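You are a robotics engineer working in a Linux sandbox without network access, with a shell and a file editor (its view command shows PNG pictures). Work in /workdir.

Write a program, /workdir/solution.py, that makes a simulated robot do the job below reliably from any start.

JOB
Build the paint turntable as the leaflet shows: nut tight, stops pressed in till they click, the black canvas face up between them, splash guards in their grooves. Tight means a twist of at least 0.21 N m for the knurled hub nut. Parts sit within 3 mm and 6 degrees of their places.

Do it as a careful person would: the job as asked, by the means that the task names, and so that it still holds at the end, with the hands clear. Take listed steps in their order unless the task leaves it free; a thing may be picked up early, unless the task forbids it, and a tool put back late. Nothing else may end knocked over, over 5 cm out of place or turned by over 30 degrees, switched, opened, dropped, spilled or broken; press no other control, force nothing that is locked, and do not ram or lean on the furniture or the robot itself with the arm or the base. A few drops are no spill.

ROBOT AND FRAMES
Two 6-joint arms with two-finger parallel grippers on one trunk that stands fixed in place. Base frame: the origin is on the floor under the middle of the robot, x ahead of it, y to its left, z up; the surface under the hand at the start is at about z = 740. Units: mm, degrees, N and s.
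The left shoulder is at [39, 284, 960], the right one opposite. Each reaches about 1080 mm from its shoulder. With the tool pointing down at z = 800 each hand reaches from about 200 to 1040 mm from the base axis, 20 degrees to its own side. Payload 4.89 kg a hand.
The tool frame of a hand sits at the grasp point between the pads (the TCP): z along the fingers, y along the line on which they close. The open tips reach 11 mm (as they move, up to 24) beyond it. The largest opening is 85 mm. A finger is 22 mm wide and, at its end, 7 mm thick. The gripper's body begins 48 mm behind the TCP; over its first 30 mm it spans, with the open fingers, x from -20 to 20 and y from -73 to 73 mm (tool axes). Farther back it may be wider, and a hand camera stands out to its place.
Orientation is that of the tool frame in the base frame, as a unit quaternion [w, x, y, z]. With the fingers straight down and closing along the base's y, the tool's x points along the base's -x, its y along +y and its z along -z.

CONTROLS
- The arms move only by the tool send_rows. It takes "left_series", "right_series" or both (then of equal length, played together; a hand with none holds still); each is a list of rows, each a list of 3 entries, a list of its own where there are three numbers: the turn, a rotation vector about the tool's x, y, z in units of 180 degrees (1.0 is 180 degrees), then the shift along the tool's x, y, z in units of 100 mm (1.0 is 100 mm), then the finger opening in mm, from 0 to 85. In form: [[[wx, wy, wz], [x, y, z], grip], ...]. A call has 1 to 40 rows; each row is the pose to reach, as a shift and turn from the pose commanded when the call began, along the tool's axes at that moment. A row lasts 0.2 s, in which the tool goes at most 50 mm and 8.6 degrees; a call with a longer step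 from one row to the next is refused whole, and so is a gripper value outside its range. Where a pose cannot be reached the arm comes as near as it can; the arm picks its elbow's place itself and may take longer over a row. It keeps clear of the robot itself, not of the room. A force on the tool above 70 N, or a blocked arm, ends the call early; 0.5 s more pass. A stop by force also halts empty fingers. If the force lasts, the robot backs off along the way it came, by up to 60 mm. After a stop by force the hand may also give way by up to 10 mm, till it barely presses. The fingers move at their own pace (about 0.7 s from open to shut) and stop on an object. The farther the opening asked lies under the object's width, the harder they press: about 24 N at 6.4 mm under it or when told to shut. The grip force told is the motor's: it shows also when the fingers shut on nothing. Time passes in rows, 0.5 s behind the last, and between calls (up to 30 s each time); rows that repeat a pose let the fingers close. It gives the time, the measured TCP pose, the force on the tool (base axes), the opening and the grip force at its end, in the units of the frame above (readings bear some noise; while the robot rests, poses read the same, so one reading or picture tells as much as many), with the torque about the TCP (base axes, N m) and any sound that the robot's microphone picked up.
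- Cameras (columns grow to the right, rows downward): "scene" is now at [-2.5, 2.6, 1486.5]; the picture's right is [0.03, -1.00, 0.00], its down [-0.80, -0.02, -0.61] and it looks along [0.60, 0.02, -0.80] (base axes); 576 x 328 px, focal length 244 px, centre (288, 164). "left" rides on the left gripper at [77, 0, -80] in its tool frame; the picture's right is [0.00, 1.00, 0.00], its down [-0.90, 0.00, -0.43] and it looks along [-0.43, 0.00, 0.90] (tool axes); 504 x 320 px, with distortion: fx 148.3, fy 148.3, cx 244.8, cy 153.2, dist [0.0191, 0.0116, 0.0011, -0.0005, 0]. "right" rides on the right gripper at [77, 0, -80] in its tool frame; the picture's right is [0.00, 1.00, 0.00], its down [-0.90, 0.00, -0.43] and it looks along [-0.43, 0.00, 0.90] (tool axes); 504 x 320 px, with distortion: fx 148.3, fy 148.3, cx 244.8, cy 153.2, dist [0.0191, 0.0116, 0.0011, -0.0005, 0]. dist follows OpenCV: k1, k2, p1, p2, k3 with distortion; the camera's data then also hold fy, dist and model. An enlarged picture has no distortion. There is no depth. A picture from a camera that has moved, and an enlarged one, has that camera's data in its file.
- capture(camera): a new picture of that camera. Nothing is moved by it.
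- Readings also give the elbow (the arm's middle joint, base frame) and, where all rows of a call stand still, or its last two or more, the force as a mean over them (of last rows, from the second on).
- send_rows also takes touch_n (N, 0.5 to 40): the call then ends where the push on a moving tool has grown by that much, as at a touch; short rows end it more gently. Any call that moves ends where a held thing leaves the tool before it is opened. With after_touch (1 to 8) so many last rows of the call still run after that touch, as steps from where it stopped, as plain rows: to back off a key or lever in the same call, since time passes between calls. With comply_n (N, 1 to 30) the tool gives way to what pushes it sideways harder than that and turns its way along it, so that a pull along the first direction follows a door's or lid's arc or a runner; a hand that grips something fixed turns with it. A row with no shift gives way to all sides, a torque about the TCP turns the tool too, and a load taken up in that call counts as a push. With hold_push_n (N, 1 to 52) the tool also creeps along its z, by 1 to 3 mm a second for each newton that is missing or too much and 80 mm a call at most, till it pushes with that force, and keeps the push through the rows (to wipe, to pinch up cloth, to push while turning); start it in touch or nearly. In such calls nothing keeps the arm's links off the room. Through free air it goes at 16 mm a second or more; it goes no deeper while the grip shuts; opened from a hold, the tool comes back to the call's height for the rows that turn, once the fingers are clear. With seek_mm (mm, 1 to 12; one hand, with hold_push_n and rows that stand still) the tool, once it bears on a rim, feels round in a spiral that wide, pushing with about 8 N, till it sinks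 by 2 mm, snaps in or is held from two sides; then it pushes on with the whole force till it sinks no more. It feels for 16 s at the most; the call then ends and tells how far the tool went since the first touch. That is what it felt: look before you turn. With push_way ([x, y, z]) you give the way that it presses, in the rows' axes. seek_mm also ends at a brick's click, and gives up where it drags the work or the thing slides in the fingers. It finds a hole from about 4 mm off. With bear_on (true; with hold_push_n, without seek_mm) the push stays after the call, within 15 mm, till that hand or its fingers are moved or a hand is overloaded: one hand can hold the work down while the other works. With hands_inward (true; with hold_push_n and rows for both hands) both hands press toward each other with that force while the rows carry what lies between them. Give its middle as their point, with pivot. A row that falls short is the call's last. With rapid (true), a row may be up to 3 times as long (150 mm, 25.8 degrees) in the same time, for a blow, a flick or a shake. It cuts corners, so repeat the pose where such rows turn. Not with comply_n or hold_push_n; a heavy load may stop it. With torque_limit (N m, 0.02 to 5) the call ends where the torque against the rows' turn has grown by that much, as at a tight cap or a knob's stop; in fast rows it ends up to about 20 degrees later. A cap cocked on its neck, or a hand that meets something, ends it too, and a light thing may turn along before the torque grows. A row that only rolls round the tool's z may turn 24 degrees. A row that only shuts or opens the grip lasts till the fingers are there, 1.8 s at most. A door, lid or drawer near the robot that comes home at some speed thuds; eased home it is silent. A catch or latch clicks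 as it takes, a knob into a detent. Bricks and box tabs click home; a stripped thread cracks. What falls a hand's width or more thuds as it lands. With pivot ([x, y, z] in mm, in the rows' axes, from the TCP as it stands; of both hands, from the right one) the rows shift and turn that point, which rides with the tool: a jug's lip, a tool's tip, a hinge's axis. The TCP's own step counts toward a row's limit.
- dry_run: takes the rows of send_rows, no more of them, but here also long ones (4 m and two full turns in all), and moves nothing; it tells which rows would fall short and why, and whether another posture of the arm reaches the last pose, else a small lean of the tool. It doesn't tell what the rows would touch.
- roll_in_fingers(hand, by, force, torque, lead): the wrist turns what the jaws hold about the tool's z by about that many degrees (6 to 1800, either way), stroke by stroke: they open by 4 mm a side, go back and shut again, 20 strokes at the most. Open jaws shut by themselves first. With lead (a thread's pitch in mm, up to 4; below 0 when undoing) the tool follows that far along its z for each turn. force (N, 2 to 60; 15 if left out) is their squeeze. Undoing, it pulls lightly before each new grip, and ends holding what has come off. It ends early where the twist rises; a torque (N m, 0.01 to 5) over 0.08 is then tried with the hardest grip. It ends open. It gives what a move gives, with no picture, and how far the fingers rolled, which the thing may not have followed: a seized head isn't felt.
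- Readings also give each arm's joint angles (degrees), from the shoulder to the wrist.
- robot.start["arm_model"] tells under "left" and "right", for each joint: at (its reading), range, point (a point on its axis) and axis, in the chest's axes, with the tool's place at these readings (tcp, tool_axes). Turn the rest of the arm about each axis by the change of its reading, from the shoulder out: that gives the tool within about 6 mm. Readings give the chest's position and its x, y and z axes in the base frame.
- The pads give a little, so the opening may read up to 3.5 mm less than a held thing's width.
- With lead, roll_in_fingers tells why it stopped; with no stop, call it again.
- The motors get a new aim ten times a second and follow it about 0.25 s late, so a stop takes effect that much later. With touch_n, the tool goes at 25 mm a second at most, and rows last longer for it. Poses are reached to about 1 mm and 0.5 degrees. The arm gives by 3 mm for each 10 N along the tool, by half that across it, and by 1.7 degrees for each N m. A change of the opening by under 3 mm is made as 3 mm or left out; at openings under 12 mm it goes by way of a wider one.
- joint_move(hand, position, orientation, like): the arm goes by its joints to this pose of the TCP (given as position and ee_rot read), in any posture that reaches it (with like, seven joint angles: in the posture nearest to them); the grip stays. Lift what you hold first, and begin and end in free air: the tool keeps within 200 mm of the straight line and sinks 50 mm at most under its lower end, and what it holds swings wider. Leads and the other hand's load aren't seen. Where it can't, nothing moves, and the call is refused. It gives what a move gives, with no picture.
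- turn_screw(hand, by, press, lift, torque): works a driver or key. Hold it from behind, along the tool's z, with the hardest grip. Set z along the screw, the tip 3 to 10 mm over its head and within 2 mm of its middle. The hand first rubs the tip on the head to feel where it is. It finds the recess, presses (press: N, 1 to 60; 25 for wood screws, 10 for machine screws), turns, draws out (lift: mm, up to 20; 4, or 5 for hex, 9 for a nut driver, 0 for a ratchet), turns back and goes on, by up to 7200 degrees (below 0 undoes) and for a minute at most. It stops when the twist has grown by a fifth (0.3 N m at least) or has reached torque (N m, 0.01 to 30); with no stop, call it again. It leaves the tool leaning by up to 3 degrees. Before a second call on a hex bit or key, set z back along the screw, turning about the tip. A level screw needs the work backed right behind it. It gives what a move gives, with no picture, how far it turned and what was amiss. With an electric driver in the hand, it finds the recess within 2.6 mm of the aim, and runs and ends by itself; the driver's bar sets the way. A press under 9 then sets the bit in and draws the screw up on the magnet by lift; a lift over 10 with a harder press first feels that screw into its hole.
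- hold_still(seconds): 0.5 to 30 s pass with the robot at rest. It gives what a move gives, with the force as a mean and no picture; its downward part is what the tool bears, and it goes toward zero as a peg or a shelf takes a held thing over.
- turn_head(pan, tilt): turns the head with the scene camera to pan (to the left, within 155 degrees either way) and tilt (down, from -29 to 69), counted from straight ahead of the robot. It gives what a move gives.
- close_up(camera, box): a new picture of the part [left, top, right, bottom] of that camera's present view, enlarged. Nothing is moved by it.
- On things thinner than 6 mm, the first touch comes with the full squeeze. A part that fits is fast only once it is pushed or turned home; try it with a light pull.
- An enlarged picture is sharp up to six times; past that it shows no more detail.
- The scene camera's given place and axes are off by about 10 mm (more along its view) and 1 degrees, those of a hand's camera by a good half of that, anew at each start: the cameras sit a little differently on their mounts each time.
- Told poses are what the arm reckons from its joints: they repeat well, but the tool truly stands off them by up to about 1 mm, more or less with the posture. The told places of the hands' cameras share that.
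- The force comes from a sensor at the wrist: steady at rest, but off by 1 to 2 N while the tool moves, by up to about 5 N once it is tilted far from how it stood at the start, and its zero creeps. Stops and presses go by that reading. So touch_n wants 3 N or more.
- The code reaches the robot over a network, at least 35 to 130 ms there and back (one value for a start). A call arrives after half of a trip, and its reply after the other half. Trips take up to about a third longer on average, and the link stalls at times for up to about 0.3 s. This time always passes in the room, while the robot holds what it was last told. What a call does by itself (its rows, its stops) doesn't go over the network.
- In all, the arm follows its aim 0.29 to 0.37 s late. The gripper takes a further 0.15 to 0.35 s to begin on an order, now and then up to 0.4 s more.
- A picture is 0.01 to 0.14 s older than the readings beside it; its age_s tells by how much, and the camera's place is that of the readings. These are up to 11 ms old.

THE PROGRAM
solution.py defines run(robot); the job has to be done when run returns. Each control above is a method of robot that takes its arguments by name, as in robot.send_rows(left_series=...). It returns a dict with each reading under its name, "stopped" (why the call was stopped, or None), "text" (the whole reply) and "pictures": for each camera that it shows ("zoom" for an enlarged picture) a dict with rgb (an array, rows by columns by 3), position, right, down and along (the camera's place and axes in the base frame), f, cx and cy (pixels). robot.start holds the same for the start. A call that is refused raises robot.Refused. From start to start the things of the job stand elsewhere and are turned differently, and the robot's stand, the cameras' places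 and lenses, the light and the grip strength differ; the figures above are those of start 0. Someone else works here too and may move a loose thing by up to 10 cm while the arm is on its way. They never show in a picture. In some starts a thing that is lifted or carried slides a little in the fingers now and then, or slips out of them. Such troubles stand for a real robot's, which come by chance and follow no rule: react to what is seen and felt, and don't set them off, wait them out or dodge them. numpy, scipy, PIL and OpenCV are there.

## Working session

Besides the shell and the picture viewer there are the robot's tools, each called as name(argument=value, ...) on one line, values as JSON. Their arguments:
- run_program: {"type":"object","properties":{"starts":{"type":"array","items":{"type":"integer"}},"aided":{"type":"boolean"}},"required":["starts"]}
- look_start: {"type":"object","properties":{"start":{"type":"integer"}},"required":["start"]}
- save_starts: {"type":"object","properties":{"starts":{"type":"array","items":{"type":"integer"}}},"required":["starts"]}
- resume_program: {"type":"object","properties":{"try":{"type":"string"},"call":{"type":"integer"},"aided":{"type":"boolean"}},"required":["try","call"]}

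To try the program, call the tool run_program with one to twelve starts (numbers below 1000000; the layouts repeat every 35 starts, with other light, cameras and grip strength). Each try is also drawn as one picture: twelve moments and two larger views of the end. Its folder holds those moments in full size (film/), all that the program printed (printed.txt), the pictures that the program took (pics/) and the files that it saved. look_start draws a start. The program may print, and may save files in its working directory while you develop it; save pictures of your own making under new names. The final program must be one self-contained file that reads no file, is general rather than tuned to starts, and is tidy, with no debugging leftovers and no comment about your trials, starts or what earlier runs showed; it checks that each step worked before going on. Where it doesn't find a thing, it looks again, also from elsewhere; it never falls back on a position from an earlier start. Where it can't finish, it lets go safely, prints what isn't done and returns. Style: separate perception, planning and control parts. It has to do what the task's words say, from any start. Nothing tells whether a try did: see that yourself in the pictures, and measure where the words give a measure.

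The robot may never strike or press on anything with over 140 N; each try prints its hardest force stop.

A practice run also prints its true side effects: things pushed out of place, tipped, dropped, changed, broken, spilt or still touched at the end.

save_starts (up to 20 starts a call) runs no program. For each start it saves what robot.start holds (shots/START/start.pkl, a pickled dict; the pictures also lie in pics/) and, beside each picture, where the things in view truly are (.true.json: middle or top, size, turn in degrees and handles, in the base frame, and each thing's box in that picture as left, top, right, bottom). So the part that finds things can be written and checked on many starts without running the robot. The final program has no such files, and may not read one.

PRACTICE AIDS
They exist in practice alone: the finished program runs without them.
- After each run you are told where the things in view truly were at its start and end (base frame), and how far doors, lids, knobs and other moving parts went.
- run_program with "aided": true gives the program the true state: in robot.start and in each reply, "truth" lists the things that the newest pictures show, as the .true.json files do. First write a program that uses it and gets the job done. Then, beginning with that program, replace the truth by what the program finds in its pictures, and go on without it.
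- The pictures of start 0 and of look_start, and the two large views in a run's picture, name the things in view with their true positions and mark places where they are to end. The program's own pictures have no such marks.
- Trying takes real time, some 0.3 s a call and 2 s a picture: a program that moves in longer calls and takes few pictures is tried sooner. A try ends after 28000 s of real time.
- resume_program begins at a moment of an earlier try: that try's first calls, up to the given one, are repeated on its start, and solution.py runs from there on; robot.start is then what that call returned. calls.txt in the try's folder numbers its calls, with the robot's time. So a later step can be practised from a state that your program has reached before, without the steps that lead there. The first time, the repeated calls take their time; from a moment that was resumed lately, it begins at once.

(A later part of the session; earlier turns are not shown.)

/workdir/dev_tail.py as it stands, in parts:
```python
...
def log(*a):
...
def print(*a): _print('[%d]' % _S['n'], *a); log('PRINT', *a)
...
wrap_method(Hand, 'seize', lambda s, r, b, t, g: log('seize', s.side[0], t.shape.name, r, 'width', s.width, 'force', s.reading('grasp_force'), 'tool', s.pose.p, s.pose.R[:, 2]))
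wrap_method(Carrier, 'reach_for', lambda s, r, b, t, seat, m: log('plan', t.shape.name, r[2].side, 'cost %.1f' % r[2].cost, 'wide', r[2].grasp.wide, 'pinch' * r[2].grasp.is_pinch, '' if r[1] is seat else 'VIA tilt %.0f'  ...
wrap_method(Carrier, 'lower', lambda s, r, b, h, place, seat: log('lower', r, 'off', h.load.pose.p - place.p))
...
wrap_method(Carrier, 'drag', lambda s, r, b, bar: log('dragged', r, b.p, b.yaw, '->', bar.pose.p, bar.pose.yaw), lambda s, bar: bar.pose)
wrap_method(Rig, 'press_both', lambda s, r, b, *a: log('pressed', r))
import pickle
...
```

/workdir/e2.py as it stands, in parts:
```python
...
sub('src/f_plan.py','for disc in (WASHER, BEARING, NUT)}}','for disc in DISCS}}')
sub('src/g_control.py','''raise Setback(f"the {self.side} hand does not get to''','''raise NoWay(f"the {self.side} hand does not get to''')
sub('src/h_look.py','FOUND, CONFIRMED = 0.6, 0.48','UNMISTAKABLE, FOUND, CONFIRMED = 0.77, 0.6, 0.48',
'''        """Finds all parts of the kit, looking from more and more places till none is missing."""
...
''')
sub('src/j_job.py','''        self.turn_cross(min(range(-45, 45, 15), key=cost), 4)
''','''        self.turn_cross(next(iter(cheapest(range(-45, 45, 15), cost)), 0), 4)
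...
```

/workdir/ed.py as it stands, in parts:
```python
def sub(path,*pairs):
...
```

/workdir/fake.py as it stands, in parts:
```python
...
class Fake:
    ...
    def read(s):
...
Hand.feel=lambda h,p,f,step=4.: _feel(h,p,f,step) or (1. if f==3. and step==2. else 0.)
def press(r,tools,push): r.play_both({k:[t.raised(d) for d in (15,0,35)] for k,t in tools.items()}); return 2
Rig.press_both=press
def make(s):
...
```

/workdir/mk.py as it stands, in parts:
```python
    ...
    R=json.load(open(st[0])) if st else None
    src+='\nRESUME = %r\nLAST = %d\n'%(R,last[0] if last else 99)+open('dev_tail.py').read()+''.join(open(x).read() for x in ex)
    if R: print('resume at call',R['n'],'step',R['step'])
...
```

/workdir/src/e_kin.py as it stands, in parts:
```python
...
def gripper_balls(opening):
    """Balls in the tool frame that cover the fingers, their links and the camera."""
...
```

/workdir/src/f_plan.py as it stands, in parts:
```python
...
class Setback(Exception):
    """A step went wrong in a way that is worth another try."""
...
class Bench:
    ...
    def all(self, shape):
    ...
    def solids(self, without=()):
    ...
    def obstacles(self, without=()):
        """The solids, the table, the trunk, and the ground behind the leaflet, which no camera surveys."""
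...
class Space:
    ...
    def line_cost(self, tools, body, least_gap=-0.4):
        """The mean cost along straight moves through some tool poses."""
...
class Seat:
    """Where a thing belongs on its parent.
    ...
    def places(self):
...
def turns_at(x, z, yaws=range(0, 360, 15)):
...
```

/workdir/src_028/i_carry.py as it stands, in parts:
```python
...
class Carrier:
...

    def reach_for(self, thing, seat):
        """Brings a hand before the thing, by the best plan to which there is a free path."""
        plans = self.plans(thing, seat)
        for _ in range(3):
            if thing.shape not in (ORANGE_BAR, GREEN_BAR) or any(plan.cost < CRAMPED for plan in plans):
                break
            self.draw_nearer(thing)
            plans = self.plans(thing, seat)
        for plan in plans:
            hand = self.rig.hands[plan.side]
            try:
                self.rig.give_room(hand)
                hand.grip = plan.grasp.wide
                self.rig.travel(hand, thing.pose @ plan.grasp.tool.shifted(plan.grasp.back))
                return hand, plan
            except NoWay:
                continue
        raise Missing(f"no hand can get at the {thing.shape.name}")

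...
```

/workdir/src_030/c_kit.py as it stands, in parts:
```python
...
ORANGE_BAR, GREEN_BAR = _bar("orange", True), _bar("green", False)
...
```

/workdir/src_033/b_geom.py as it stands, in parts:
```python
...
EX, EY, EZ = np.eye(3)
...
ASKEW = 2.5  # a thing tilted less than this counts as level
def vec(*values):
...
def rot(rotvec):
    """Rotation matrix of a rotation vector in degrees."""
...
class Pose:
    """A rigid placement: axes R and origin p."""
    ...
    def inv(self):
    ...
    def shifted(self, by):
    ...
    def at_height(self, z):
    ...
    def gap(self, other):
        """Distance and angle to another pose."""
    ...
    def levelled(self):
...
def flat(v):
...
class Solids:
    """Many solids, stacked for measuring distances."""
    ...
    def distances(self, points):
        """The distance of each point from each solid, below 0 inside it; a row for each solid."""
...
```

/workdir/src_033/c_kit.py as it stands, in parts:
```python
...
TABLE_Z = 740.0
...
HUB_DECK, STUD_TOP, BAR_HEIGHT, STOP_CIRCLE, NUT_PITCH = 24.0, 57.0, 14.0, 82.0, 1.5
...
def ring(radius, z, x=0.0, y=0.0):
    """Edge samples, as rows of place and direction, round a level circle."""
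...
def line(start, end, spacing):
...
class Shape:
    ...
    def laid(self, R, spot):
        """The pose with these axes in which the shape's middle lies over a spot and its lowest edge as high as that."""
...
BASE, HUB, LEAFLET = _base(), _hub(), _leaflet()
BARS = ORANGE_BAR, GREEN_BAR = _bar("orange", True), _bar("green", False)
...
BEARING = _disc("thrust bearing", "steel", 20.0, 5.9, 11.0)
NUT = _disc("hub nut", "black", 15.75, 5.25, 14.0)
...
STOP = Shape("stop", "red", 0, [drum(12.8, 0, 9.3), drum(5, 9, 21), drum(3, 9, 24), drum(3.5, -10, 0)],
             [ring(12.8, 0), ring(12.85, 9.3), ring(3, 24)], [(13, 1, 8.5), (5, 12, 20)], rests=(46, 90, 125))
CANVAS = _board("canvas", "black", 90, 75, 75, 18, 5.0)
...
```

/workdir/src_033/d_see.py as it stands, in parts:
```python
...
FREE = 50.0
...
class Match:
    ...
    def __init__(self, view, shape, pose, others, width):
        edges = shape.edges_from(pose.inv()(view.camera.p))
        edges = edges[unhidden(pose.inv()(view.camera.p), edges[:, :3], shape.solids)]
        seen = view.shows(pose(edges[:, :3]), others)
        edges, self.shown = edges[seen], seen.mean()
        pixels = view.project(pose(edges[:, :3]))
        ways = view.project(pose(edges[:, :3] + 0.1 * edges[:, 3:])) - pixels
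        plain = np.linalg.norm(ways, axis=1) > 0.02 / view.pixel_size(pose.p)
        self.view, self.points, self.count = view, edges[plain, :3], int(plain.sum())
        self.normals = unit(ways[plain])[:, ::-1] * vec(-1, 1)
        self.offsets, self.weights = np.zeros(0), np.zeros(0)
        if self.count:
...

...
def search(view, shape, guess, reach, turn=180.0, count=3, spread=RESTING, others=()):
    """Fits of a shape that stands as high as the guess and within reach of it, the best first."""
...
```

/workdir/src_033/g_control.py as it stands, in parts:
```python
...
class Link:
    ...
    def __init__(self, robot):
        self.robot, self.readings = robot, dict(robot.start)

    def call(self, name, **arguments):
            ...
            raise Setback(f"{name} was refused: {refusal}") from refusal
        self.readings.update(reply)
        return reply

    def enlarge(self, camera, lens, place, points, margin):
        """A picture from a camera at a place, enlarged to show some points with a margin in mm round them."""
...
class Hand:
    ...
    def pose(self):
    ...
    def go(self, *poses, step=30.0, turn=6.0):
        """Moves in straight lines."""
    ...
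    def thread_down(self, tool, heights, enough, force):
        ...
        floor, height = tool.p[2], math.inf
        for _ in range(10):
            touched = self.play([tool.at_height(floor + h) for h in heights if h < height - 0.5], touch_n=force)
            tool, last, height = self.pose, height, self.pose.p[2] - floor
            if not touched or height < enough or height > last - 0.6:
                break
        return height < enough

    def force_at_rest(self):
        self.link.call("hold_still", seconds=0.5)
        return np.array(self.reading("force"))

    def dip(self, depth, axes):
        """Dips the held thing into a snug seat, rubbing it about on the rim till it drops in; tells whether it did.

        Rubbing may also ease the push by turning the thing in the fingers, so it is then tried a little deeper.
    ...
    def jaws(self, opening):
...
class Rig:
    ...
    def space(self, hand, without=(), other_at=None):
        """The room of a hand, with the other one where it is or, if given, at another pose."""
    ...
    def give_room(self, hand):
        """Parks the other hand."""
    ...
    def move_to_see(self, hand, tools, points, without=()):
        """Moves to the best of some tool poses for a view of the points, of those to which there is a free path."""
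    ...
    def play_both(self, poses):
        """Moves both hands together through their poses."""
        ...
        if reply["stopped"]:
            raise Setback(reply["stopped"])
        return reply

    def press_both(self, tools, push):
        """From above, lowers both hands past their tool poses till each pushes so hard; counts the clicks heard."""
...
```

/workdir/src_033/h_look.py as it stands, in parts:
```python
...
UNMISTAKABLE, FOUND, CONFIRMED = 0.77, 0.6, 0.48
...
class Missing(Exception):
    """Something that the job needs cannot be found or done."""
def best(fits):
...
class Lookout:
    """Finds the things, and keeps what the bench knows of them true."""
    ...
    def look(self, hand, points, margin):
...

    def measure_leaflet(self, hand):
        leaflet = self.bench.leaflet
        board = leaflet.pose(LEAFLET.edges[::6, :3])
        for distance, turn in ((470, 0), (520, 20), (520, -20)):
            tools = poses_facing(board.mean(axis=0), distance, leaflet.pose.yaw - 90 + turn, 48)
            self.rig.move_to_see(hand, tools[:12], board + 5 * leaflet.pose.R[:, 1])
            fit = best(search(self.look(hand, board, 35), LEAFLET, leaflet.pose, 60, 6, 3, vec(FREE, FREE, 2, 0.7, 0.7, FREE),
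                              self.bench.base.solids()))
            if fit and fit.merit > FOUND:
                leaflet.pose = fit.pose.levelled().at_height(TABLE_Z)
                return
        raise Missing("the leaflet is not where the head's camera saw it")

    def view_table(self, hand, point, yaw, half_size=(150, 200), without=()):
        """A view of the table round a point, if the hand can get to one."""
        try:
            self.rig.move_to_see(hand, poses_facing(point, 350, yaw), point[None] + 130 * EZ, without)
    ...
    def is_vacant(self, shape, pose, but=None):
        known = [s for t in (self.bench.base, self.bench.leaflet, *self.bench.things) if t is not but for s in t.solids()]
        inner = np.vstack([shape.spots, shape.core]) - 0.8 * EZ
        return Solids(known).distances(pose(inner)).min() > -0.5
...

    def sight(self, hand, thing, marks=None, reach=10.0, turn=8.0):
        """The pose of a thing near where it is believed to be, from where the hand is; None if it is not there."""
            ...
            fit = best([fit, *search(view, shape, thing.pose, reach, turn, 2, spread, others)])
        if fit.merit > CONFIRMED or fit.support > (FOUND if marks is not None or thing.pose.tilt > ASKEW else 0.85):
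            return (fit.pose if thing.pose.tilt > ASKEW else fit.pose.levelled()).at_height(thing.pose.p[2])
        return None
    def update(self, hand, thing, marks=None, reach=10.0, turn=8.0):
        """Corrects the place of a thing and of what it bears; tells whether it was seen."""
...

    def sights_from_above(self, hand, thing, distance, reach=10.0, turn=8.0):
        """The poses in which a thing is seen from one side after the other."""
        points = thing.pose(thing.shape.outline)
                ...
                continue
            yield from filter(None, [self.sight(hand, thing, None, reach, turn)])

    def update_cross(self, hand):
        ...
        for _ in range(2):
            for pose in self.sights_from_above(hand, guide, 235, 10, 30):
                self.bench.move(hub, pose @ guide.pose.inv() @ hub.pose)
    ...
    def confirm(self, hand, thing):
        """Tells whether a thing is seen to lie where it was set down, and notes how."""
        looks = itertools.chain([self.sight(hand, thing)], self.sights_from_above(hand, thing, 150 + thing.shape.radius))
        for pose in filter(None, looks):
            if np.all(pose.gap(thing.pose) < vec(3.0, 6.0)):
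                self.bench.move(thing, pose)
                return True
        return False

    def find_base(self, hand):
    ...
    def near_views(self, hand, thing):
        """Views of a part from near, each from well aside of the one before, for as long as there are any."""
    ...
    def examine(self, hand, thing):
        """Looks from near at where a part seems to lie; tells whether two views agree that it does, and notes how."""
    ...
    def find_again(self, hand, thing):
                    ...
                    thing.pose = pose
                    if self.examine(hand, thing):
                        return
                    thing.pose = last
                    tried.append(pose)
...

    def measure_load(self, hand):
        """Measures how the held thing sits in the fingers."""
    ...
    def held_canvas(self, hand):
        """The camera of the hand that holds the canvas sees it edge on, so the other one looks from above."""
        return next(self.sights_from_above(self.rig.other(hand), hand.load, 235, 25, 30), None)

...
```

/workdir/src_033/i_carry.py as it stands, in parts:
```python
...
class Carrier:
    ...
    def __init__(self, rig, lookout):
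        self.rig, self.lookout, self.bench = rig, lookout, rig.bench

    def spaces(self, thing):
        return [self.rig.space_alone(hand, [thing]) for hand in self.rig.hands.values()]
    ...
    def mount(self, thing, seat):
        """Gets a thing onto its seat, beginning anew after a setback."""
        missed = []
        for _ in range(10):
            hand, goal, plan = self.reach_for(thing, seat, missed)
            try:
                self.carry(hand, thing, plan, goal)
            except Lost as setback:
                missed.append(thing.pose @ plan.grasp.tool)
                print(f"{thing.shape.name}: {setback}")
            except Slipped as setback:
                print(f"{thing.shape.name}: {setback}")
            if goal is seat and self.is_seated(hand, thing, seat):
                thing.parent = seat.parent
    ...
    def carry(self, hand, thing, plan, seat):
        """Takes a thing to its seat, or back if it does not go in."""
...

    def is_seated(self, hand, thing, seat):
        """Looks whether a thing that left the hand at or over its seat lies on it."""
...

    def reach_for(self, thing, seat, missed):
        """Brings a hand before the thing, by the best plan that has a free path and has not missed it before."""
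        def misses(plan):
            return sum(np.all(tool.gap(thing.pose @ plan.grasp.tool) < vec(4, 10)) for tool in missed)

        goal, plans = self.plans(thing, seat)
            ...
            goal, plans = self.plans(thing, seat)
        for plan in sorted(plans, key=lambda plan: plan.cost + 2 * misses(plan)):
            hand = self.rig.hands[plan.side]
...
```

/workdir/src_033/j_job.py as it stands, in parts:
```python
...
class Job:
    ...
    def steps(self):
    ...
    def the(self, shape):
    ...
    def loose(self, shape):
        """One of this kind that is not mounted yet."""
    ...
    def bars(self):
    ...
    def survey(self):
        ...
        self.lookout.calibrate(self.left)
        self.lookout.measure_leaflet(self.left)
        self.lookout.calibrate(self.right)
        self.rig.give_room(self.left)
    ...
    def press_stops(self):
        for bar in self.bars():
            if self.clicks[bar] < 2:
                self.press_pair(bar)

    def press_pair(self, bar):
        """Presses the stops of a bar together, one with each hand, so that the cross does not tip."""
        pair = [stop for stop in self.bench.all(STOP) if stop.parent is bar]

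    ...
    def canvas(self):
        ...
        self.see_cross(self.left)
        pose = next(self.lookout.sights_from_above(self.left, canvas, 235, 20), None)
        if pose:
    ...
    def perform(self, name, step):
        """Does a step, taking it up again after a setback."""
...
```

```bash
cd /workdir && cat > e4.py <<'E'
from ed import *
sub('src/h_look.py',
'''        known = [s for t in (self.bench.base, self.bench.leaflet, *self.bench.things) if t is not but for s in t.solids()]
''','''        """Tells whether no other thing is in that place; the light leaflet gives way to a part that falls there."""
        things = (self.bench.base, *self.bench.things, *([] if but else [self.bench.leaflet]))
        known = [s for t in things if t is not but for s in t.solids()]
''',
'''    def measure_leaflet(self, hand):
        leaflet = self.bench.leaflet''','''    def measure_leaflet(self, hand):
        """Corrects the place of the leaflet; tells whether it was seen."""
        leaflet = self.bench.leaflet''',
'''            self.rig.move_to_see(hand, tools[:12], board + 5 * leaflet.pose.R[:, 1])
            fit = best(search(self.look(hand, board, 35), LEAFLET, leaflet.pose, 60, 6, 3, vec(FREE, FREE, 2, 0.7, 0.7, FREE),
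                              self.bench.base.solids()))
            if fit and fit.merit > FOUND:
                leaflet.pose = fit.pose.levelled().at_height(TABLE_Z)
                return
        raise Missing("the leaflet is not where the head's camera saw it")
''','''            try:
                self.rig.move_to_see(hand, tools[:12], board + 5 * leaflet.pose.R[:, 1])
            except NoWay:
                continue
            fit = best(search(self.look(hand, board, 35), LEAFLET, leaflet.pose, 60, 8, 3,
                              vec(FREE, FREE, 2, 0.7, 0.7, FREE), self.bench.solids([leaflet])))
            if fit and fit.merit > FOUND:
                leaflet.pose = fit.pose.levelled().at_height(TABLE_Z)
                return True
        return False
''',
'''                    if self.examine(hand, thing):
                        return
''','''                    if self.examine(hand, thing):
                        return self.check_leaflet(thing)
''',
'''    def measure_load(self, hand):''','''    def check_leaflet(self, thing):
        """Looks at the leaflet again if a part has come to lie by it."""
        hand = self.rig.hands["left"]
        if Solids(self.bench.leaflet.solids()).distances(thing.pose(thing.shape.outline)).min() < 50:
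            self.rig.give_room(hand)
            self.measure_leaflet(hand)

    def measure_load(self, hand):''',
'''        if fit.merit > CONFIRMED or fit.support > (FOUND if marks is not None or thing.pose.tilt > ASKEW else 0.85):
''','''        without_colour = FOUND if marks is not None or thing.pose.tilt > ASKEW else 0.85
        if fit.merit > (0.68 if shape is CANVAS and not hand.load else CONFIRMED) or fit.support > without_colour:
''')
sub('src/j_job.py','''        self.lookout.measure_leaflet(self.left)
''','''        if not self.lookout.measure_leaflet(self.left):
            raise Missing("the leaflet is not where the head's camera saw it")
''')
E
python3 e4.py; grep -h "load . canvas" -B1 runs/0{2[6-9],3[0-3]}_*/log.txt | grep sight | cut -c1-170
```

```text
[106 237s] sight r canvas merit 1.00 sup 1.00 col 1.00 shown 0.96 n 115 (2 fits) moved [ -1.26 -12.78] -1.2 | err [-1.  -0.4  0.8] yaw 0.2 truetilt 0
[305 814s] sight r canvas merit 0.99 sup 0.99 col 1.00 shown 0.96 n 115 (2 fits) moved [4.12 3.43] 1.9 | err [ 0.4  0.7 -0.2] yaw -0.3 truetilt 0
[310 870s] sight r canvas merit 1.00 sup 1.00 col 1.00 shown 0.96 n 115 (1 fits) moved [5.2  0.99] 1.2 | err [ 0.2  0.1 -0.7] yaw 0.3 truetilt 0
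[316 846s] sight r canvas merit 0.99 sup 0.99 col 1.00 shown 0.96 n 115 (2 fits) moved [4.29 4.21] 2.3 | err [-0.4  1.5  0.1] yaw 0.2 truetilt 0
[313 817s] sight r canvas merit 0.99 sup 0.99 col 1.00 shown 0.96 n 115 (1 fits) moved [4.26 2.89] 2.5 | err [-0.3 -0.5 -0.8] yaw -0.4 truetilt 0
[322 804s] sight r canvas merit 0.99 sup 0.99 col 1.00 shown 0.96 n 115 (1 fits) moved [2.35 3.79] 1.2 | err [-0.5  1.5  0.9] yaw 0.2 truetilt 0
[313 832s] sight r canvas merit 1.00 sup 1.00 col 1.00 shown 0.96 n 115 (2 fits) moved [6.51 3.26] 2.3 | err [-0.3 -0.9 -0.4] yaw 0.0 truetilt 0
[307 837s] sight r canvas merit 1.00 sup 1.00 col 1.00 shown 0.96 n 115 (1 fits) moved [2.71 4.16] 1.8 | err [-1.2 -1.1 -0.5] yaw -0.0 truetilt 0
[331 956s] sight r canvas merit 1.00 sup 1.00 col 1.00 shown 0.96 n 115 (1 fits) moved [4.09 2.15] 1.6 | err [1.3 0.9 0.1] yaw -0.0 truetilt 1
```

```bash
cd /workdir && cat > e5.py <<'E'
from ed import *
sub('src/h_look.py',
'''        if fit.merit > (0.68 if shape is CANVAS and not hand.load else CONFIRMED) or fit.support > without_colour:
''','''        if fit.merit > least or fit.support > without_colour:
''',
'''    def sight(self, hand, thing, marks=None, reach=10.0, turn=8.0):''','''    def sight(self, hand, thing, marks=None, reach=10.0, turn=8.0, least=CONFIRMED):''',
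'''distance, reach=10.0, turn=8.0):
        """The poses in which''','''distance, **limits):
        """The poses in which''',
'''[self.sight(hand, thing, None, reach, turn)]''','''[self.sight(hand, thing, **limits)]''',
'''(hand, guide, 235, 10, 30)''','''(hand, guide, 235, turn=30)''',
'''        """Tells whether a thing is seen to lie where it was set down, and notes how."""
        looks = itertools.chain([self.sight(hand, thing)], self.sights_from_above(hand, thing, 150 + thing.shape.radius))
''','''        """Tells whether a thing is seen to lie where it was set down, and notes how.

        A canvas that lies aslant on a stop still shows most of its edges, so more is asked of its fit.
        """
        least = 0.68 if thing.shape is CANVAS else CONFIRMED
        looks = itertools.chain([self.sight(hand, thing, least=least)],
                                self.sights_from_above(hand, thing, 150 + thing.shape.radius, least=least))
''',
'''hand.load, 235, 25, 30), None)''','''hand.load, 235, reach=25, turn=30), None)''')
sub('src/j_job.py','''(self.left, canvas, 235, 20), None)''','''(self.left, canvas, 235, reach=20), None)''')
sub('src/d_see.py','''        edges, self.shown = edges[seen], seen.mean()''','''        edges, self.shown = edges[seen], seen.sum() / max(len(seen), 1)''')
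sub('src/i_carry.py',
'''        self.rig, self.lookout, self.bench = rig, lookout, rig.bench
''','''        self.rig, self.lookout, self.bench = rig, lookout, rig.bench
        self.failures = collections.defaultdict(list)
''',
'''        missed = []
        for _ in range(10):
            hand, goal, plan = self.reach_for(thing, seat, missed)
            try:
                self.carry(hand, thing, plan, goal)
            except Lost as setback:
                missed.append(thing.pose @ plan.grasp.tool)
                print(f"{thing.shape.name}: {setback}")
            except Slipped as setback:
                print(f"{thing.shape.name}: {setback}")
''','''        for _ in range(10):
            hand, goal, plan = self.reach_for(thing, seat)
            attempt = plan.side, thing.pose @ plan.grasp.tool
            try:
                self.carry(hand, thing, plan, goal)
            except Slipped as setback:
                print(f"{thing.shape.name}: {setback}")
                self.draw_back(hand, thing, plan.grasp)
            except Setback as setback:
                self.failures[thing].append(attempt)
                if not isinstance(setback, Lost):
                    raise
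                print(f"{thing.shape.name}: {setback}")
''',
'''    def is_seated(self''','''    def draw_back(self, hand, thing, grasp):
        """Takes the fingers away from a thing that has slipped out of them."""
        away = hand.pose @ Pose(grasp.back @ grasp.lifted.R)
        if self.rig.space(hand, [thing]).line_cost([hand.pose, away], gripper_balls(grasp.release), -2.0) < math.inf:
            hand.jaws(grasp.release)
            hand.go(away, step=12)

    def is_seated(self''',
'''    def reach_for(self, thing, seat, missed):
        """Brings a hand before the thing, by the best plan that has a free path and has not missed it before."""
        def misses(plan):
            return sum(np.all(tool.gap(thing.pose @ plan.grasp.tool) < vec(4, 10)) for tool in missed)
''','''    def reach_for(self, thing, seat):
        """Brings a hand before the thing, by the best plan that has a free path and is unlike those that failed."""
        def likeness(plan):
            return sum(0.3 + 2 * np.all(tool.gap(thing.pose @ plan.grasp.tool) < vec(4, 10))
                       for side, tool in self.failures[thing] if side == plan.side)
''',
'''plan.cost + 2 * misses(plan)''','''plan.cost + likeness(plan)''')
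sub('src/g_control.py',
'''        self.robot, self.readings = robot, dict(robot.start)
''','''        self.robot, self.readings, self.clicks = robot, dict(robot.start), 0
''',
'''        self.readings.update(reply)
        return reply
''','''        self.readings.update(reply)
        self.clicks += sum(line.count("snap") for line in reply["text"].splitlines() if "heard" in line)
        return reply
''')
E
python3 e5.py; grep -n "clicks" src/*
```

```text
src/g_control.py:17:        self.robot, self.readings, self.clicks = robot, dict(robot.start), 0
src/g_control.py:25:        self.clicks += sum(line.count("snap") for line in reply["text"].splitlines() if "heard" in line)
src/g_control.py:271:        """From above, lowers both hands past their tool poses till each pushes so hard; counts the clicks heard."""
src/g_control.py:277:        clicks = move([*np.arange(-3, 6.1, 1.0), 6, 6])["text"].count("snap")
src/g_control.py:284:            clicks += self.play_both(deeper)["text"].count("snap")
src/g_control.py:286:        return clicks
src/j_job.py:14:        self.clicks = collections.Counter()
src/j_job.py:192:            if self.clicks[bar] < 2:
src/j_job.py:219:            self.clicks[bar] += self.rig.press_both(tools, push)
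src/j_job.py:220:            if self.clicks[bar] >= 2:
src/j_job.py:223:            print(f"Heard {self.clicks[bar]} of 2 clicks on the {bar.shape.name}, pressing with {push} N.")
```

```bash
cd /workdir && cat > e6.py <<'E'
from ed import *
sub('src/g_control.py',
'''        """From above, lowers both hands past their tool poses till each pushes so hard; counts the clicks heard."""
        def move(depths):
            return self.play_both(''','''        """From above, lowers both hands past their tool poses till each pushes so hard."""
        def move(depths):
            self.play_both(''',
'''        clicks = move([*np.arange(-3, 6.1, 1.0), 6, 6])["text"].count("snap")
''','''        move([*np.arange(-3, 6.1, 1.0), 6, 6])
''','''            clicks += self.play_both(deeper)["text"].count("snap")
''','''            self.play_both(deeper)
''','''        return clicks
''','','''            raise Setback(reply["stopped"])
        return reply
''','''            raise Setback(reply["stopped"])
''')
sub('src/j_job.py','''        self.clicks = collections.Counter()
''','',
'''        for bar in self.bars():
            if self.clicks[bar] < 2:
                self.press_pair(bar)

    def press_pair(self, bar):
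        """Presses the stops of a bar together, one with each hand, so that the cross does not tip."""
''','''        for bar, clicks in zip(self.bars(), (2, 4)):
            self.press_pair(bar, clicks)
        if self.rig.link.clicks < 4:
            raise Setback(f"only {self.rig.link.clicks} of the four stops clicked")

    def press_pair(self, bar, clicks):
        """Presses the stops of a bar till so many clicks are heard in all, one with each hand lest the cross tip."""
''',
'''            self.clicks[bar] += self.rig.press_both(tools, push)
            if self.clicks[bar] >= 2:
                break
        else:
            print(f"Heard {self.clicks[bar]} of 2 clicks on the {bar.shape.name}, pressing with {push} N.")
''','''            self.rig.press_both(tools, push)
            if self.rig.link.clicks >= clicks:
                break
''')
sub('fake.py','''for k,t in tools.items()}); return 2''','''for k,t in tools.items()}); r.link.clicks+=2''')
sub('dev_tail.py',"lambda s, r, b, t, seat, m: log('plan'","lambda s, r, b, t, seat: log('plan'","log('pressed', r)","log('pressed', s.link.clicks)")
E
python3 e6.py; tail -5 src/g_control.py; cat truth_list.py | head -30; (python3 fake.py 0 1 5 8 > f1.txt 2>&1 &  python3 fake.py 9 12 13 15 > f2.txt 2>&1; wait); cat f1.txt f2.txt
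```

```text
                break
            deeper = {side: [hand.pose.raised(-GIVE * lacking[side] * t) for t in (0.3, 0.6, 1, 1, 1)]
                      for side, hand in self.hands.items()}
            self.play_both(deeper)
        move([-4, -10, -20, -35, -35])
import json,glob,sys,os
def truth(s):
    seen={}
    for c in ('scene','left','right'):
        f=f'shots/{s}/pics/000_{c}.true.json'
        if not os.path.exists(f): continue
        for t in json.load(open(f))['things']:
            seen[(t['name'],tuple(t['centre']))]=t
    return [seen[k] for k in sorted(seen)]
if __name__=='__main__':
  for s in sorted(int(x) for x in os.listdir('shots')):
    T=truth(s); out=[]
    for n,a in (('turntable base','base'),('black primed canvas','canv'),('wide washer','wash'),('canvas stop','stop'),('splash guard','guard'),('orange cross arm','or'),('green cross arm','gr'),('thrust bearing','bear'),('turntable hub','hub'),('knurled hub nut','nut')):
        L=[t for t in T if t['name']==n]
        if not L: out.append(a+' -'); continue
        t=L[-1]; out.append('%s %d,%d%s'%(a,t['centre'][0],t['centre'][1],('@%d'%t['yaw']) if a in('base','or','gr') or (a in('canv','guard') and abs(t['yaw'])!=180) else '')+(' TILT' if t['tilt'] else ''))
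    print(s,'|'.join(out), {t['name'] for t in T}-{'turntable base','black primed canvas','wide washer','canvas stop','splash guard','orange cross arm','green cross arm','thrust bearing','turntable hub','knurled hub nut'} or '', min(t['foot_top_z'][0] for t in T))
0 23+2 22+2 21+1 34+1 24+1 29+2 23+2 27+1 85+4 34+5 79+8 25+1 168+6 | total 599+36
1 24+2 29+2 22+2 34+2 23+1 31+2 30+2 38+1 109+13 32+4 78+7 25+1 175+6 | total 655+44
5 23+2 22+2 31+2 24+1 33+1 29+2 30+2 38+1 91+6 35+5 80+7 25+1 174+6 | total 640+38
8 23+2 30+2 32+2 20+1 52+4 29+2 22+1 27+1 88+4 33+5 78+8 24+1 167+6 | total 630+39
9 23+2 23+5 22+1 20+1 25+1 30+2 29+2 38+1 92+6 35+4 82+8 25+1 174+5 | total 623+40
12 22+2 22+1 25+1 21+1 22+1 21+1 22+1 29+1 88+4 34+5 79+7 25+1 176+6 | total 593+33
13 24+2 20+2 31+2 20+1 23+1 29+2 29+2 36+1 89+6 34+6 82+9 26+1 172+6 | total 621+41
15 22+2 31+2 32+2 22+2 23+1 20+1 21+1 28+1 86+4 36+5 79+8 24+1 165+6 | total 595+36
```

```bash
cd /workdir && cat > fuzz.py <<'E'
"""fuzz.py seed0 seed1: a part lies somewhere else, as after a fall; can the planner finish its step?"""
src=open('fake.py').read().rsplit('\nif __name__',1)[0]; exec(src)
import builtins
LAY=[0,1,2,3,5,6,7,8,9,10,11,12,13,14,15,16,17,18,19]
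def find_again(s,hand,thing): hand.grip=85.; list(itertools.islice(s.near_views(hand,thing),1))
Lookout.find_again=find_again
def setup(seed):
    rng=np.random.default_rng(seed); s=LAY[rng.integers(len(LAY))]; R,j=make(s); b=j.bench
    b.leaflet.pose=b.leaflet.pose.shifted(vec(rng.uniform(-40,40),0,0))
    k=rng.choice([2,2,2,3,3,4,5,7,9]); shape={2:BEARING,3:HUB,4:ORANGE_BAR,5:GREEN_BAR,7:NUT,9:STOP}[k]
    real=j.carrier.mount
    def put(thing,seat): thing.pose=seat.places()[0]; thing.parent=seat.parent
    j.carrier.mount=put
    for name,f in j.steps()[1:min(k,8)]: f()
    if k>8: j.the(NUT).pose=j.the(NUT).pose.at_height(810)
    j.carrier.mount=real
    thing=j.loose(shape); home=thing.pose
    for _ in range(500):
        t=rng.uniform(0,1); p=flat(home.p+t*(b.base.pose.p-home.p))+vec(*rng.normal(0,35,2),0)
        tilt=0
        if shape in (HUB,STOP) and rng.random()<(.4 if shape is HUB else .9): tilt={HUB:[90,130],STOP:[46,125]}[shape][rng.integers(2)]
        if shape is STOP and not tilt: tilt=46
        if shape in (BEARING,NUT) and rng.random()<.15: tilt=90
        Q=rot(rng.uniform(0,360)*EZ)@rot(tilt*EY)
        if shape in BARS: Q=rot(rng.normal(0,40)*EZ)@home.R
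        on=np.abs(b.base.pose.inv()(p)[:2]).max()<134
        pose=shape.laid(Q,p+(740+17*on)*EZ); pts=pose(shape.edges[:,:3])
        if Solids(b.obstacles([thing])).distances(pts+.5*EZ).min()<0.2: continue
        thing.pose=pose; return R,j,k,thing,s,tilt
if __name__=='__main__':
  for seed in range(int(sys.argv[1]),int(sys.argv[2])):
    x=setup(seed)
    if not x: continue
    R,j,k,thing,s,tilt=x; p0=thing.pose; c0=time.process_time(); msgs=[]; print=lambda *a: msgs.append(' '.join(map(str,a)))
    name,f=j.steps()[k]
    if k==9: f=lambda: j.mount(STOP, Seat(j.bars()[0], turns_at(82, BAR_HEIGHT + 1), 9, ring(10, BAR_HEIGHT, 82)[::4, :3], 1.0, 0.3)); j.loose=lambda sh: thing
    try: j.perform(name,f); res='ok'
    except (Missing,Setback) as e: res='FAIL '+repr(e)
    except Exception: res='CRASH '+traceback.format_exc()[-600:]
    rel=j.bench.base.pose.inv()(p0.p)
    builtins.print(seed,'L',s,thing.shape.name[:6],'tilt',tilt,p0.p.round(),'rel',rel[:2].round(),res,'t %.0f cpu %.0f'%(R.t,time.process_time()-c0),msgs[:2] or '',flush=True)
E
timeout 200 python3 fuzz.py 0 12; python3 mk.py; (nohup nice -n 15 python3 fuzz.py 12 400 > fz1.txt 2>&1 &)
```

```text
0 L 17 orange tilt 0 [722. -57. 757.] rel [ 67. -47.] ok t 30 cpu 2 
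1 L 9 hub tilt 0 [436. -40. 740.] rel [-269.   70.] ok t 25 cpu 2 
2 L 16 thrust tilt 0 [391.  80. 740.] rel [-264.   40.] ok t 23 cpu 3 
3 L 16 thrust tilt 0 [577.  37. 757.] rel [-78.  -3.] ok t 22 cpu 2 
4 L 14 stop tilt 125 [671.  33. 773.] rel [ 16. -57.] CRASH >", line 950, in mount
  File "<string>", line 720, in mount
  File "/workdir/fuzz.py", line 5, in find_again
    def find_again(s,hand,thing): hand.grip=85.; list(itertools.islice(s.near_views(hand,thing),1))
                                                 ~~~~^^^^^^^^^^^^^^^^^^^^^^^^^^^^^^^^^^^^^^^^^^^^^^
  File "<string>", line 577, in near_views
  File "<string>", line 461, in look_at
  File "<string>", line 313, in look
  File "<string>", line 212, in look
  File "<string>", line 37, in enlarge
  File "<string>", line 21, in call
AttributeError: 'Fake' object has no attribute 'close_up'
 t 43 cpu 36 
5 L 13 hub nu tilt 0 [475. -35. 740.] rel [-180.   75.] ok t 22 cpu 2 
6 L 9 hub tilt 130 [529. -52. 779.] rel [-176.   58.] CRASH >", line 944, in mount
  File "<string>", line 720, in mount
  File "/workdir/fuzz.py", line 5, in find_again
    def find_again(s,hand,thing): hand.grip=85.; list(itertools.islice(s.near_views(hand,thing),1))
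                                                 ~~~~^^^^^^^^^^^^^^^^^^^^^^^^^^^^^^^^^^^^^^^^^^^^^^
  File "<string>", line 577, in near_views
  File "<string>", line 461, in look_at
  File "<string>", line 313, in look
  File "<string>", line 212, in look
  File "<string>", line 37, in enlarge
  File "<string>", line 21, in call
AttributeError: 'Fake' object has no attribute 'close_up'
 t 32 cpu 10 
7 L 18 orange tilt 0 [689. -46. 757.] rel [ 34. -36.] ok t 24 cpu 2 
8 L 14 thrust tilt 0 [ 453. -147.  740.] rel [-202. -237.] ok t 24 cpu 7 
9 L 9 hub nu tilt 0 [591. -57. 757.] rel [-114.   53.] ok t 24 cpu 2 
10 L 15 stop tilt 125 [581. 124. 773.] rel [-93. -19.] CRASH >", line 944, in mount
  File "<string>", line 720, in mount
  File "/workdir/fuzz.py", line 5, in find_again
    def find_again(s,hand,thing): hand.grip=85.; list(itertools.islice(s.near_views(hand,thing),1))
                                                 ~~~~^^^^^^^^^^^^^^^^^^^^^^^^^^^^^^^^^^^^^^^^^^^^^^
  File "<string>", line 577, in near_views
  File "<string>", line 461, in look_at
  File "<string>", line 313, in look
  File "<string>", line 212, in look
  File "<string>", line 37, in enlarge
  File "<string>", line 21, in call
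AttributeError: 'Fake' object has no attribute 'close_up'
 t 25 cpu 12 
11 L 2 thrust tilt 0 [551. -69. 757.] rel [-104.   -9.] ok t 23 cpu 2 
```

```bash
cd /workdir && pkill -f fuzz.py; sed -i 's/^Lookout.find_again=find_again/Lookout.find_again=find_again; Lookout.look=lambda s,hand,*a: type("V",(),dict(camera=hand.pose@HAND_CAMERA))/' fuzz.py && (nohup nice -n 15 python3 fuzz.py 0 400 > fz1.txt 2>&1 &) ; sleep 60; cut -c1-200 fz1.txt
```

```text
0 L 17 orange tilt 0 [722. -57. 757.] rel [ 67. -47.] ok t 30 cpu 2 
1 L 9 hub tilt 0 [436. -40. 740.] rel [-269.   70.] ok t 25 cpu 2 
2 L 16 thrust tilt 0 [391.  80. 740.] rel [-264.   40.] ok t 23 cpu 3 
3 L 16 thrust tilt 0 [577.  37. 757.] rel [-78.  -3.] ok t 22 cpu 2 
```

run_program(starts=[46,49,51,52], aided=true)

```text
start 46: the program ran to its end; ended at 1105 s after 412 calls; force stops 0; side effects: none; picture: runs/034_start46/film.png
truly, at the start (base frame, mm): turntable base middle [655.0, -10.0, 783.0], turned 180.0 degrees; wide washer middle [841.0, 121.0, 759.0], turned 180.0 degrees; wide washer middle [841.0, 49.0, 759.0], turned 180.0 degrees; thrust bearing middle [341.0, 197.0, 745.0], turned 36.0 degrees; turntable hub middle [417.0, 40.0, 768.0], turned 125.0 degrees; orange cross arm middle [979.0, -82.0, 747.0], turned -8.0 degrees; green cross arm middle [942.0, -172.0, 747.0], turned -161.0 degrees; black primed canvas middle [975.0, 70.0, 789.0], turned 180.0 degrees; splash guard middle [360.0, -53.0, 793.0], turned 180.0 degrees; splash guard middle [360.0, -88.0, 793.0], turned 180.0 degrees; splash guard middle [360.0, -123.0, 793.0], turned 180.0 degrees; splash guard middle [360.0, -158.0, 793.0], turned 180.0 degrees; knurled hub nut middle [346.0, 31.0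, 747.0], turned 2.0 degrees; canvas stop middle [446.0, 135.0, 761.0], turned 180.0 degrees; canvas stop middle [392.0, 135.0, 761.0], turned 180.0 degrees; canvas stop middle [338.0, 135.0, 761.0], turned 180.0 degrees
truly, at the end (base frame, mm): turntable base middle [655.0, -10.0, 783.0], turned 180.0 degrees; wide washer middle [655.0, -11.0, 809.0], turned -165.0 degrees; wide washer middle [655.0, -10.0, 758.0], turned 165.0 degrees; turntable hub middle [655.0, -11.0, 798.0], turned 178.0 degrees; orange cross arm middle [655.0, -11.0, 801.0], turned -2.0 degrees; green cross arm middle [655.0, -10.0, 801.0], turned -90.0 degrees; black primed canvas middle [655.0, -9.0, 827.0], turned 179.0 degrees; splash guard middle [655.0, -133.0, 804.0], turned 180.0 degrees; splash guard middle [532.0, -10.0, 804.0], turned -90.0 degrees; splash guard middle [655.0, 113.0, 804.0], turned 180.0 degrees; splash guard middle [778.0, -10.0, 804.0], turned -90.0 degrees; canvas stop middle [736.0, -13.0, 815.0], turned 178.0 degrees; canvas stop middle [574.0, -8.0, 815.0], turned 177.0 degrees; canvas stop middle [655.0, 71.0, 815.0], turned 89.0 degrees; canvas stop middle [655.0, -92.0, 815.0], turned 89.0 degrees

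start 49: the program ran to its end; ended at 73 s after 29 calls; force stops 0; side effects: none; picture: runs/034_start49/film.png
truly, at the start (base frame, mm): turntable base middle [655.0, 90.0, 783.0], turned 180.0 degrees; wide washer middle [841.0, 221.0, 759.0], turned 180.0 degrees; wide washer middle [841.0, 149.0, 759.0], turned 180.0 degrees; thrust bearing middle [376.0, -139.0, 745.0], turned -17.0 degrees; turntable hub middle [410.0, 169.0, 768.0], turned -103.0 degrees; orange cross arm middle [973.0, 25.0, 747.0], turned 10.0 degrees; green cross arm middle [983.0, -51.0, 747.0], turned -176.0 degrees; black primed canvas middle [975.0, 170.0, 789.0], turned 180.0 degrees; splash guard middle [360.0, 47.0, 793.0], turned 180.0 degrees; splash guard middle [360.0, 12.0, 793.0], turned 180.0 degrees; splash guard middle [360.0, -23.0, 793.0], turned 180.0 degrees; splash guard middle [360.0, -58.0, 793.0], turned 180.0 degrees; knurled hub nut middle [376.0, 101.0, 747.0], turned -168.0 degrees; canvas stop middle [446.0, 235.0, 761.0], turned 180.0 degrees; canvas stop middle [392.0, 235.0, 761.0], turned 180.0 degrees; canvas stop middle [338.0, 235.0, 761.0], turned 180.0 degrees
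truly, at the end (base frame, mm): turntable base middle [668.0, 183.0, 783.0], turned 178.0 degrees; wide washer middle [841.0, 221.0, 759.0], turned 180.0 degrees; wide washer middle [841.0, 149.0, 759.0], turned 180.0 degrees; thrust bearing middle [376.0, -139.0, 745.0], turned -17.0 degrees; turntable hub middle [410.0, 169.0, 768.0], turned -103.0 degrees; orange cross arm middle [973.0, 25.0, 747.0], turned 10.0 degrees; green cross arm middle [983.0, -51.0, 747.0], turned -176.0 degrees; black primed canvas middle [975.0, 170.0, 789.0], turned 180.0 degrees; splash guard middle [360.0, 47.0, 793.0], turned 180.0 degrees; splash guard middle [360.0, 12.0, 793.0], turned 180.0 degrees; splash guard middle [360.0, -23.0, 793.0], turned 180.0 degrees; splash guard middle [360.0, -58.0, 793.0], turned 180.0 degrees; knurled hub nut middle [376.0, 101.0, 747.0], turned -168.0 degrees; canvas stop middle [446.0, 235.0, 761.0], turned 180.0 degrees; canvas stop middle [392.0, 235.0, 761.0], turned 180.0 degrees; canvas stop middle [338.0, 235.0, 761.0], turned 180.0 degrees
[13] calibrating again: the spindle is not where it was seen
[29] calibrating again: no free viewpoint for the right hand
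[29] calibrating again: no free viewpoint for the right hand
[29] calibrating again: no free viewpoint for the right hand
[29] calibrating again: no free viewpoint for the right hand
[29] Stopped, as the right camera's views of the base do not agree. Not done: find the kit; lay the first washer on the base; put on the thrust bearing; put on the hub; lay in the orange arm; lay the green arm across it; lay on the second washer; put on the nut; tighten the nut; put in the stops; press the stops home; lay in the canvas; square the cross to the base; put in the splash guards.

start 51: the program ran to its end; ended at 1236 s after 479 calls; force stops 0; side effects: none; picture: runs/034_start51/film.png
truly, at the start (base frame, mm): turntable base middle [655.0, 40.0, 783.0], turned 180.0 degrees; wide washer middle [841.0, 171.0, 759.0], turned 180.0 degrees; wide washer middle [841.0, 99.0, 759.0], turned 180.0 degrees; thrust bearing middle [365.0, 103.0, 745.0], turned -142.0 degrees; turntable hub middle [470.0, 102.0, 768.0], turned -175.0 degrees; orange cross arm middle [979.0, -122.0, 747.0], turned -34.0 degrees; green cross arm middle [972.0, 9.0, 747.0], turned -17.0 degrees; black primed canvas middle [975.0, 120.0, 789.0], turned 180.0 degrees; splash guard middle [360.0, -3.0, 793.0], turned 180.0 degrees; splash guard middle [360.0, -38.0, 793.0], turned 180.0 degrees; splash guard middle [360.0, -73.0, 793.0], turned 180.0 degrees; splash guard middle [360.0, -108.0, 793.0], turned 180.0 degrees; knurled hub nut middle [269.0, 105.0, 747.0], turned 176.0 degrees; canvas stop middle [446.0, 185.0, 761.0], turned 180.0 degrees; canvas stop middle [392.0, 185.0, 761.0], turned 180.0 degrees; canvas stop middle [338.0, 185.0, 761.0], turned 180.0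 degrees
truly, at the end (base frame, mm): turntable base middle [655.0, 40.0, 783.0], turned 180.0 degrees; wide washer middle [655.0, 39.0, 809.0], turned -166.0 degrees; wide washer middle [655.0, 40.0, 758.0], turned -180.0 degrees; thrust bearing middle [655.0, 40.0, 764.0], turned -136.0 degrees; turntable hub middle [655.0, 39.0, 798.0], turned 177.0 degrees; orange cross arm middle [655.0, 40.0, 801.0], turned -3.0 degrees; green cross arm middle [655.0, 40.0, 801.0], turned -91.0 degrees; black primed canvas middle [656.0, 41.0, 827.0], turned 179.0 degrees; splash guard middle [655.0, -82.0, 804.0], turned 180.0 degrees; splash guard middle [533.0, 40.0, 804.0], turned 90.0 degrees; splash guard middle [655.0, 162.0, 804.0], turned -180.0 degrees; splash guard middle [777.0, 39.0, 804.0], turned -90.0 degrees; canvas stop middle [736.0, 36.0, 815.0], turned 178.0 degrees; canvas stop middle [574.0, 43.0, 815.0], turned 177.0 degrees; canvas stop middle [654.0, -41.0, 815.0], turned 90.0 degrees; canvas stop middle [656.0, 121.0, 815.0], turned 89.0 degrees
[391] splash guard: what the left hand held slipped out

start 52: the program ran to its end; ended at 598 s after 267 calls; force stops 0; side effects: none; picture: runs/034_start52/film.png
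truly, at the start (base frame, mm): turntable base middle [655.0, -10.0, 783.0], turned 180.0 degrees; wide washer middle [841.0, 121.0, 759.0], turned 180.0 degrees; wide washer middle [841.0, 49.0, 759.0], turned 180.0 degrees; thrust bearing middle [435.0, 76.0, 745.0], turned 177.0 degrees; turntable hub middle [464.0, 0.0, 768.0], turned 165.0 degrees; orange cross arm middle [992.0, -19.0, 747.0], turned -159.0 degrees; green cross arm middle [1073.0, -174.0, 747.0], turned 172.0 degrees; black primed canvas middle [975.0, 70.0, 789.0], turned 180.0 degrees; splash guard middle [360.0, -53.0, 793.0], turned 180.0 degrees; splash guard middle [360.0, -88.0, 793.0], turned 180.0 degrees; splash guard middle [360.0, -123.0, 793.0], turned 180.0 degrees; splash guard middle [360.0, -158.0, 793.0], turned 180.0 degrees; knurled hub nut middle [320.0, 11.0, 747.0], turned -2.0 degrees; canvas stop middle [446.0, 135.0, 761.0], turned 180.0 degrees; canvas stop middle [392.0, 135.0, 761.0], turned 180.0 degrees; canvas stop middle [338.0, 135.0, 761.0], turned 180.0 degrees
truly, at the end (base frame, mm): turntable base middle [654.0, -10.0, 783.0], turned 180.0 degrees; wide washer middle [841.0, 121.0, 759.0], turned 180.0 degrees; wide washer middle [654.0, -10.0, 758.0], turned 164.0 degrees; thrust bearing middle [654.0, -10.0, 764.0], turned -108.0 degrees; turntable hub middle [653.0, -10.0, 798.0], turned -90.0 degrees; orange cross arm middle [654.0, -10.0, 801.0], turned -180.0 degrees; green cross arm middle [658.0, -5.0, 813.0], turned 96.0 degrees; black primed canvas middle [975.0, 70.0, 789.0], turned 180.0 degrees; splash guard middle [360.0, -53.0, 793.0], turned 180.0 degrees; splash guard middle [360.0, -88.0, 793.0], turned 180.0 degrees; splash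 guard middle [360.0, -123.0, 793.0], turned 180.0 degrees; splash guard middle [360.0, -158.0, 793.0], turned 180.0 degrees; knurled hub nut middle [320.0, 11.0, 747.0], turned -2.0 degrees; canvas stop middle [446.0, 135.0, 761.0], turned 180.0 degrees; canvas stop middle [392.0, 135.0, 761.0], turned 180.0 degrees; canvas stop middle [338.0, 135.0, 761.0], turned 180.0 degrees
[265] Stopped, as the green cross arm is gone or lies so that it cannot be taken. Not done: lay the green arm across it; lay on the second washer; put on the nut; tighten the nut; put in the stops; press the stops home; lay in the canvas; square the cross to the base; put in the splash guards.
```

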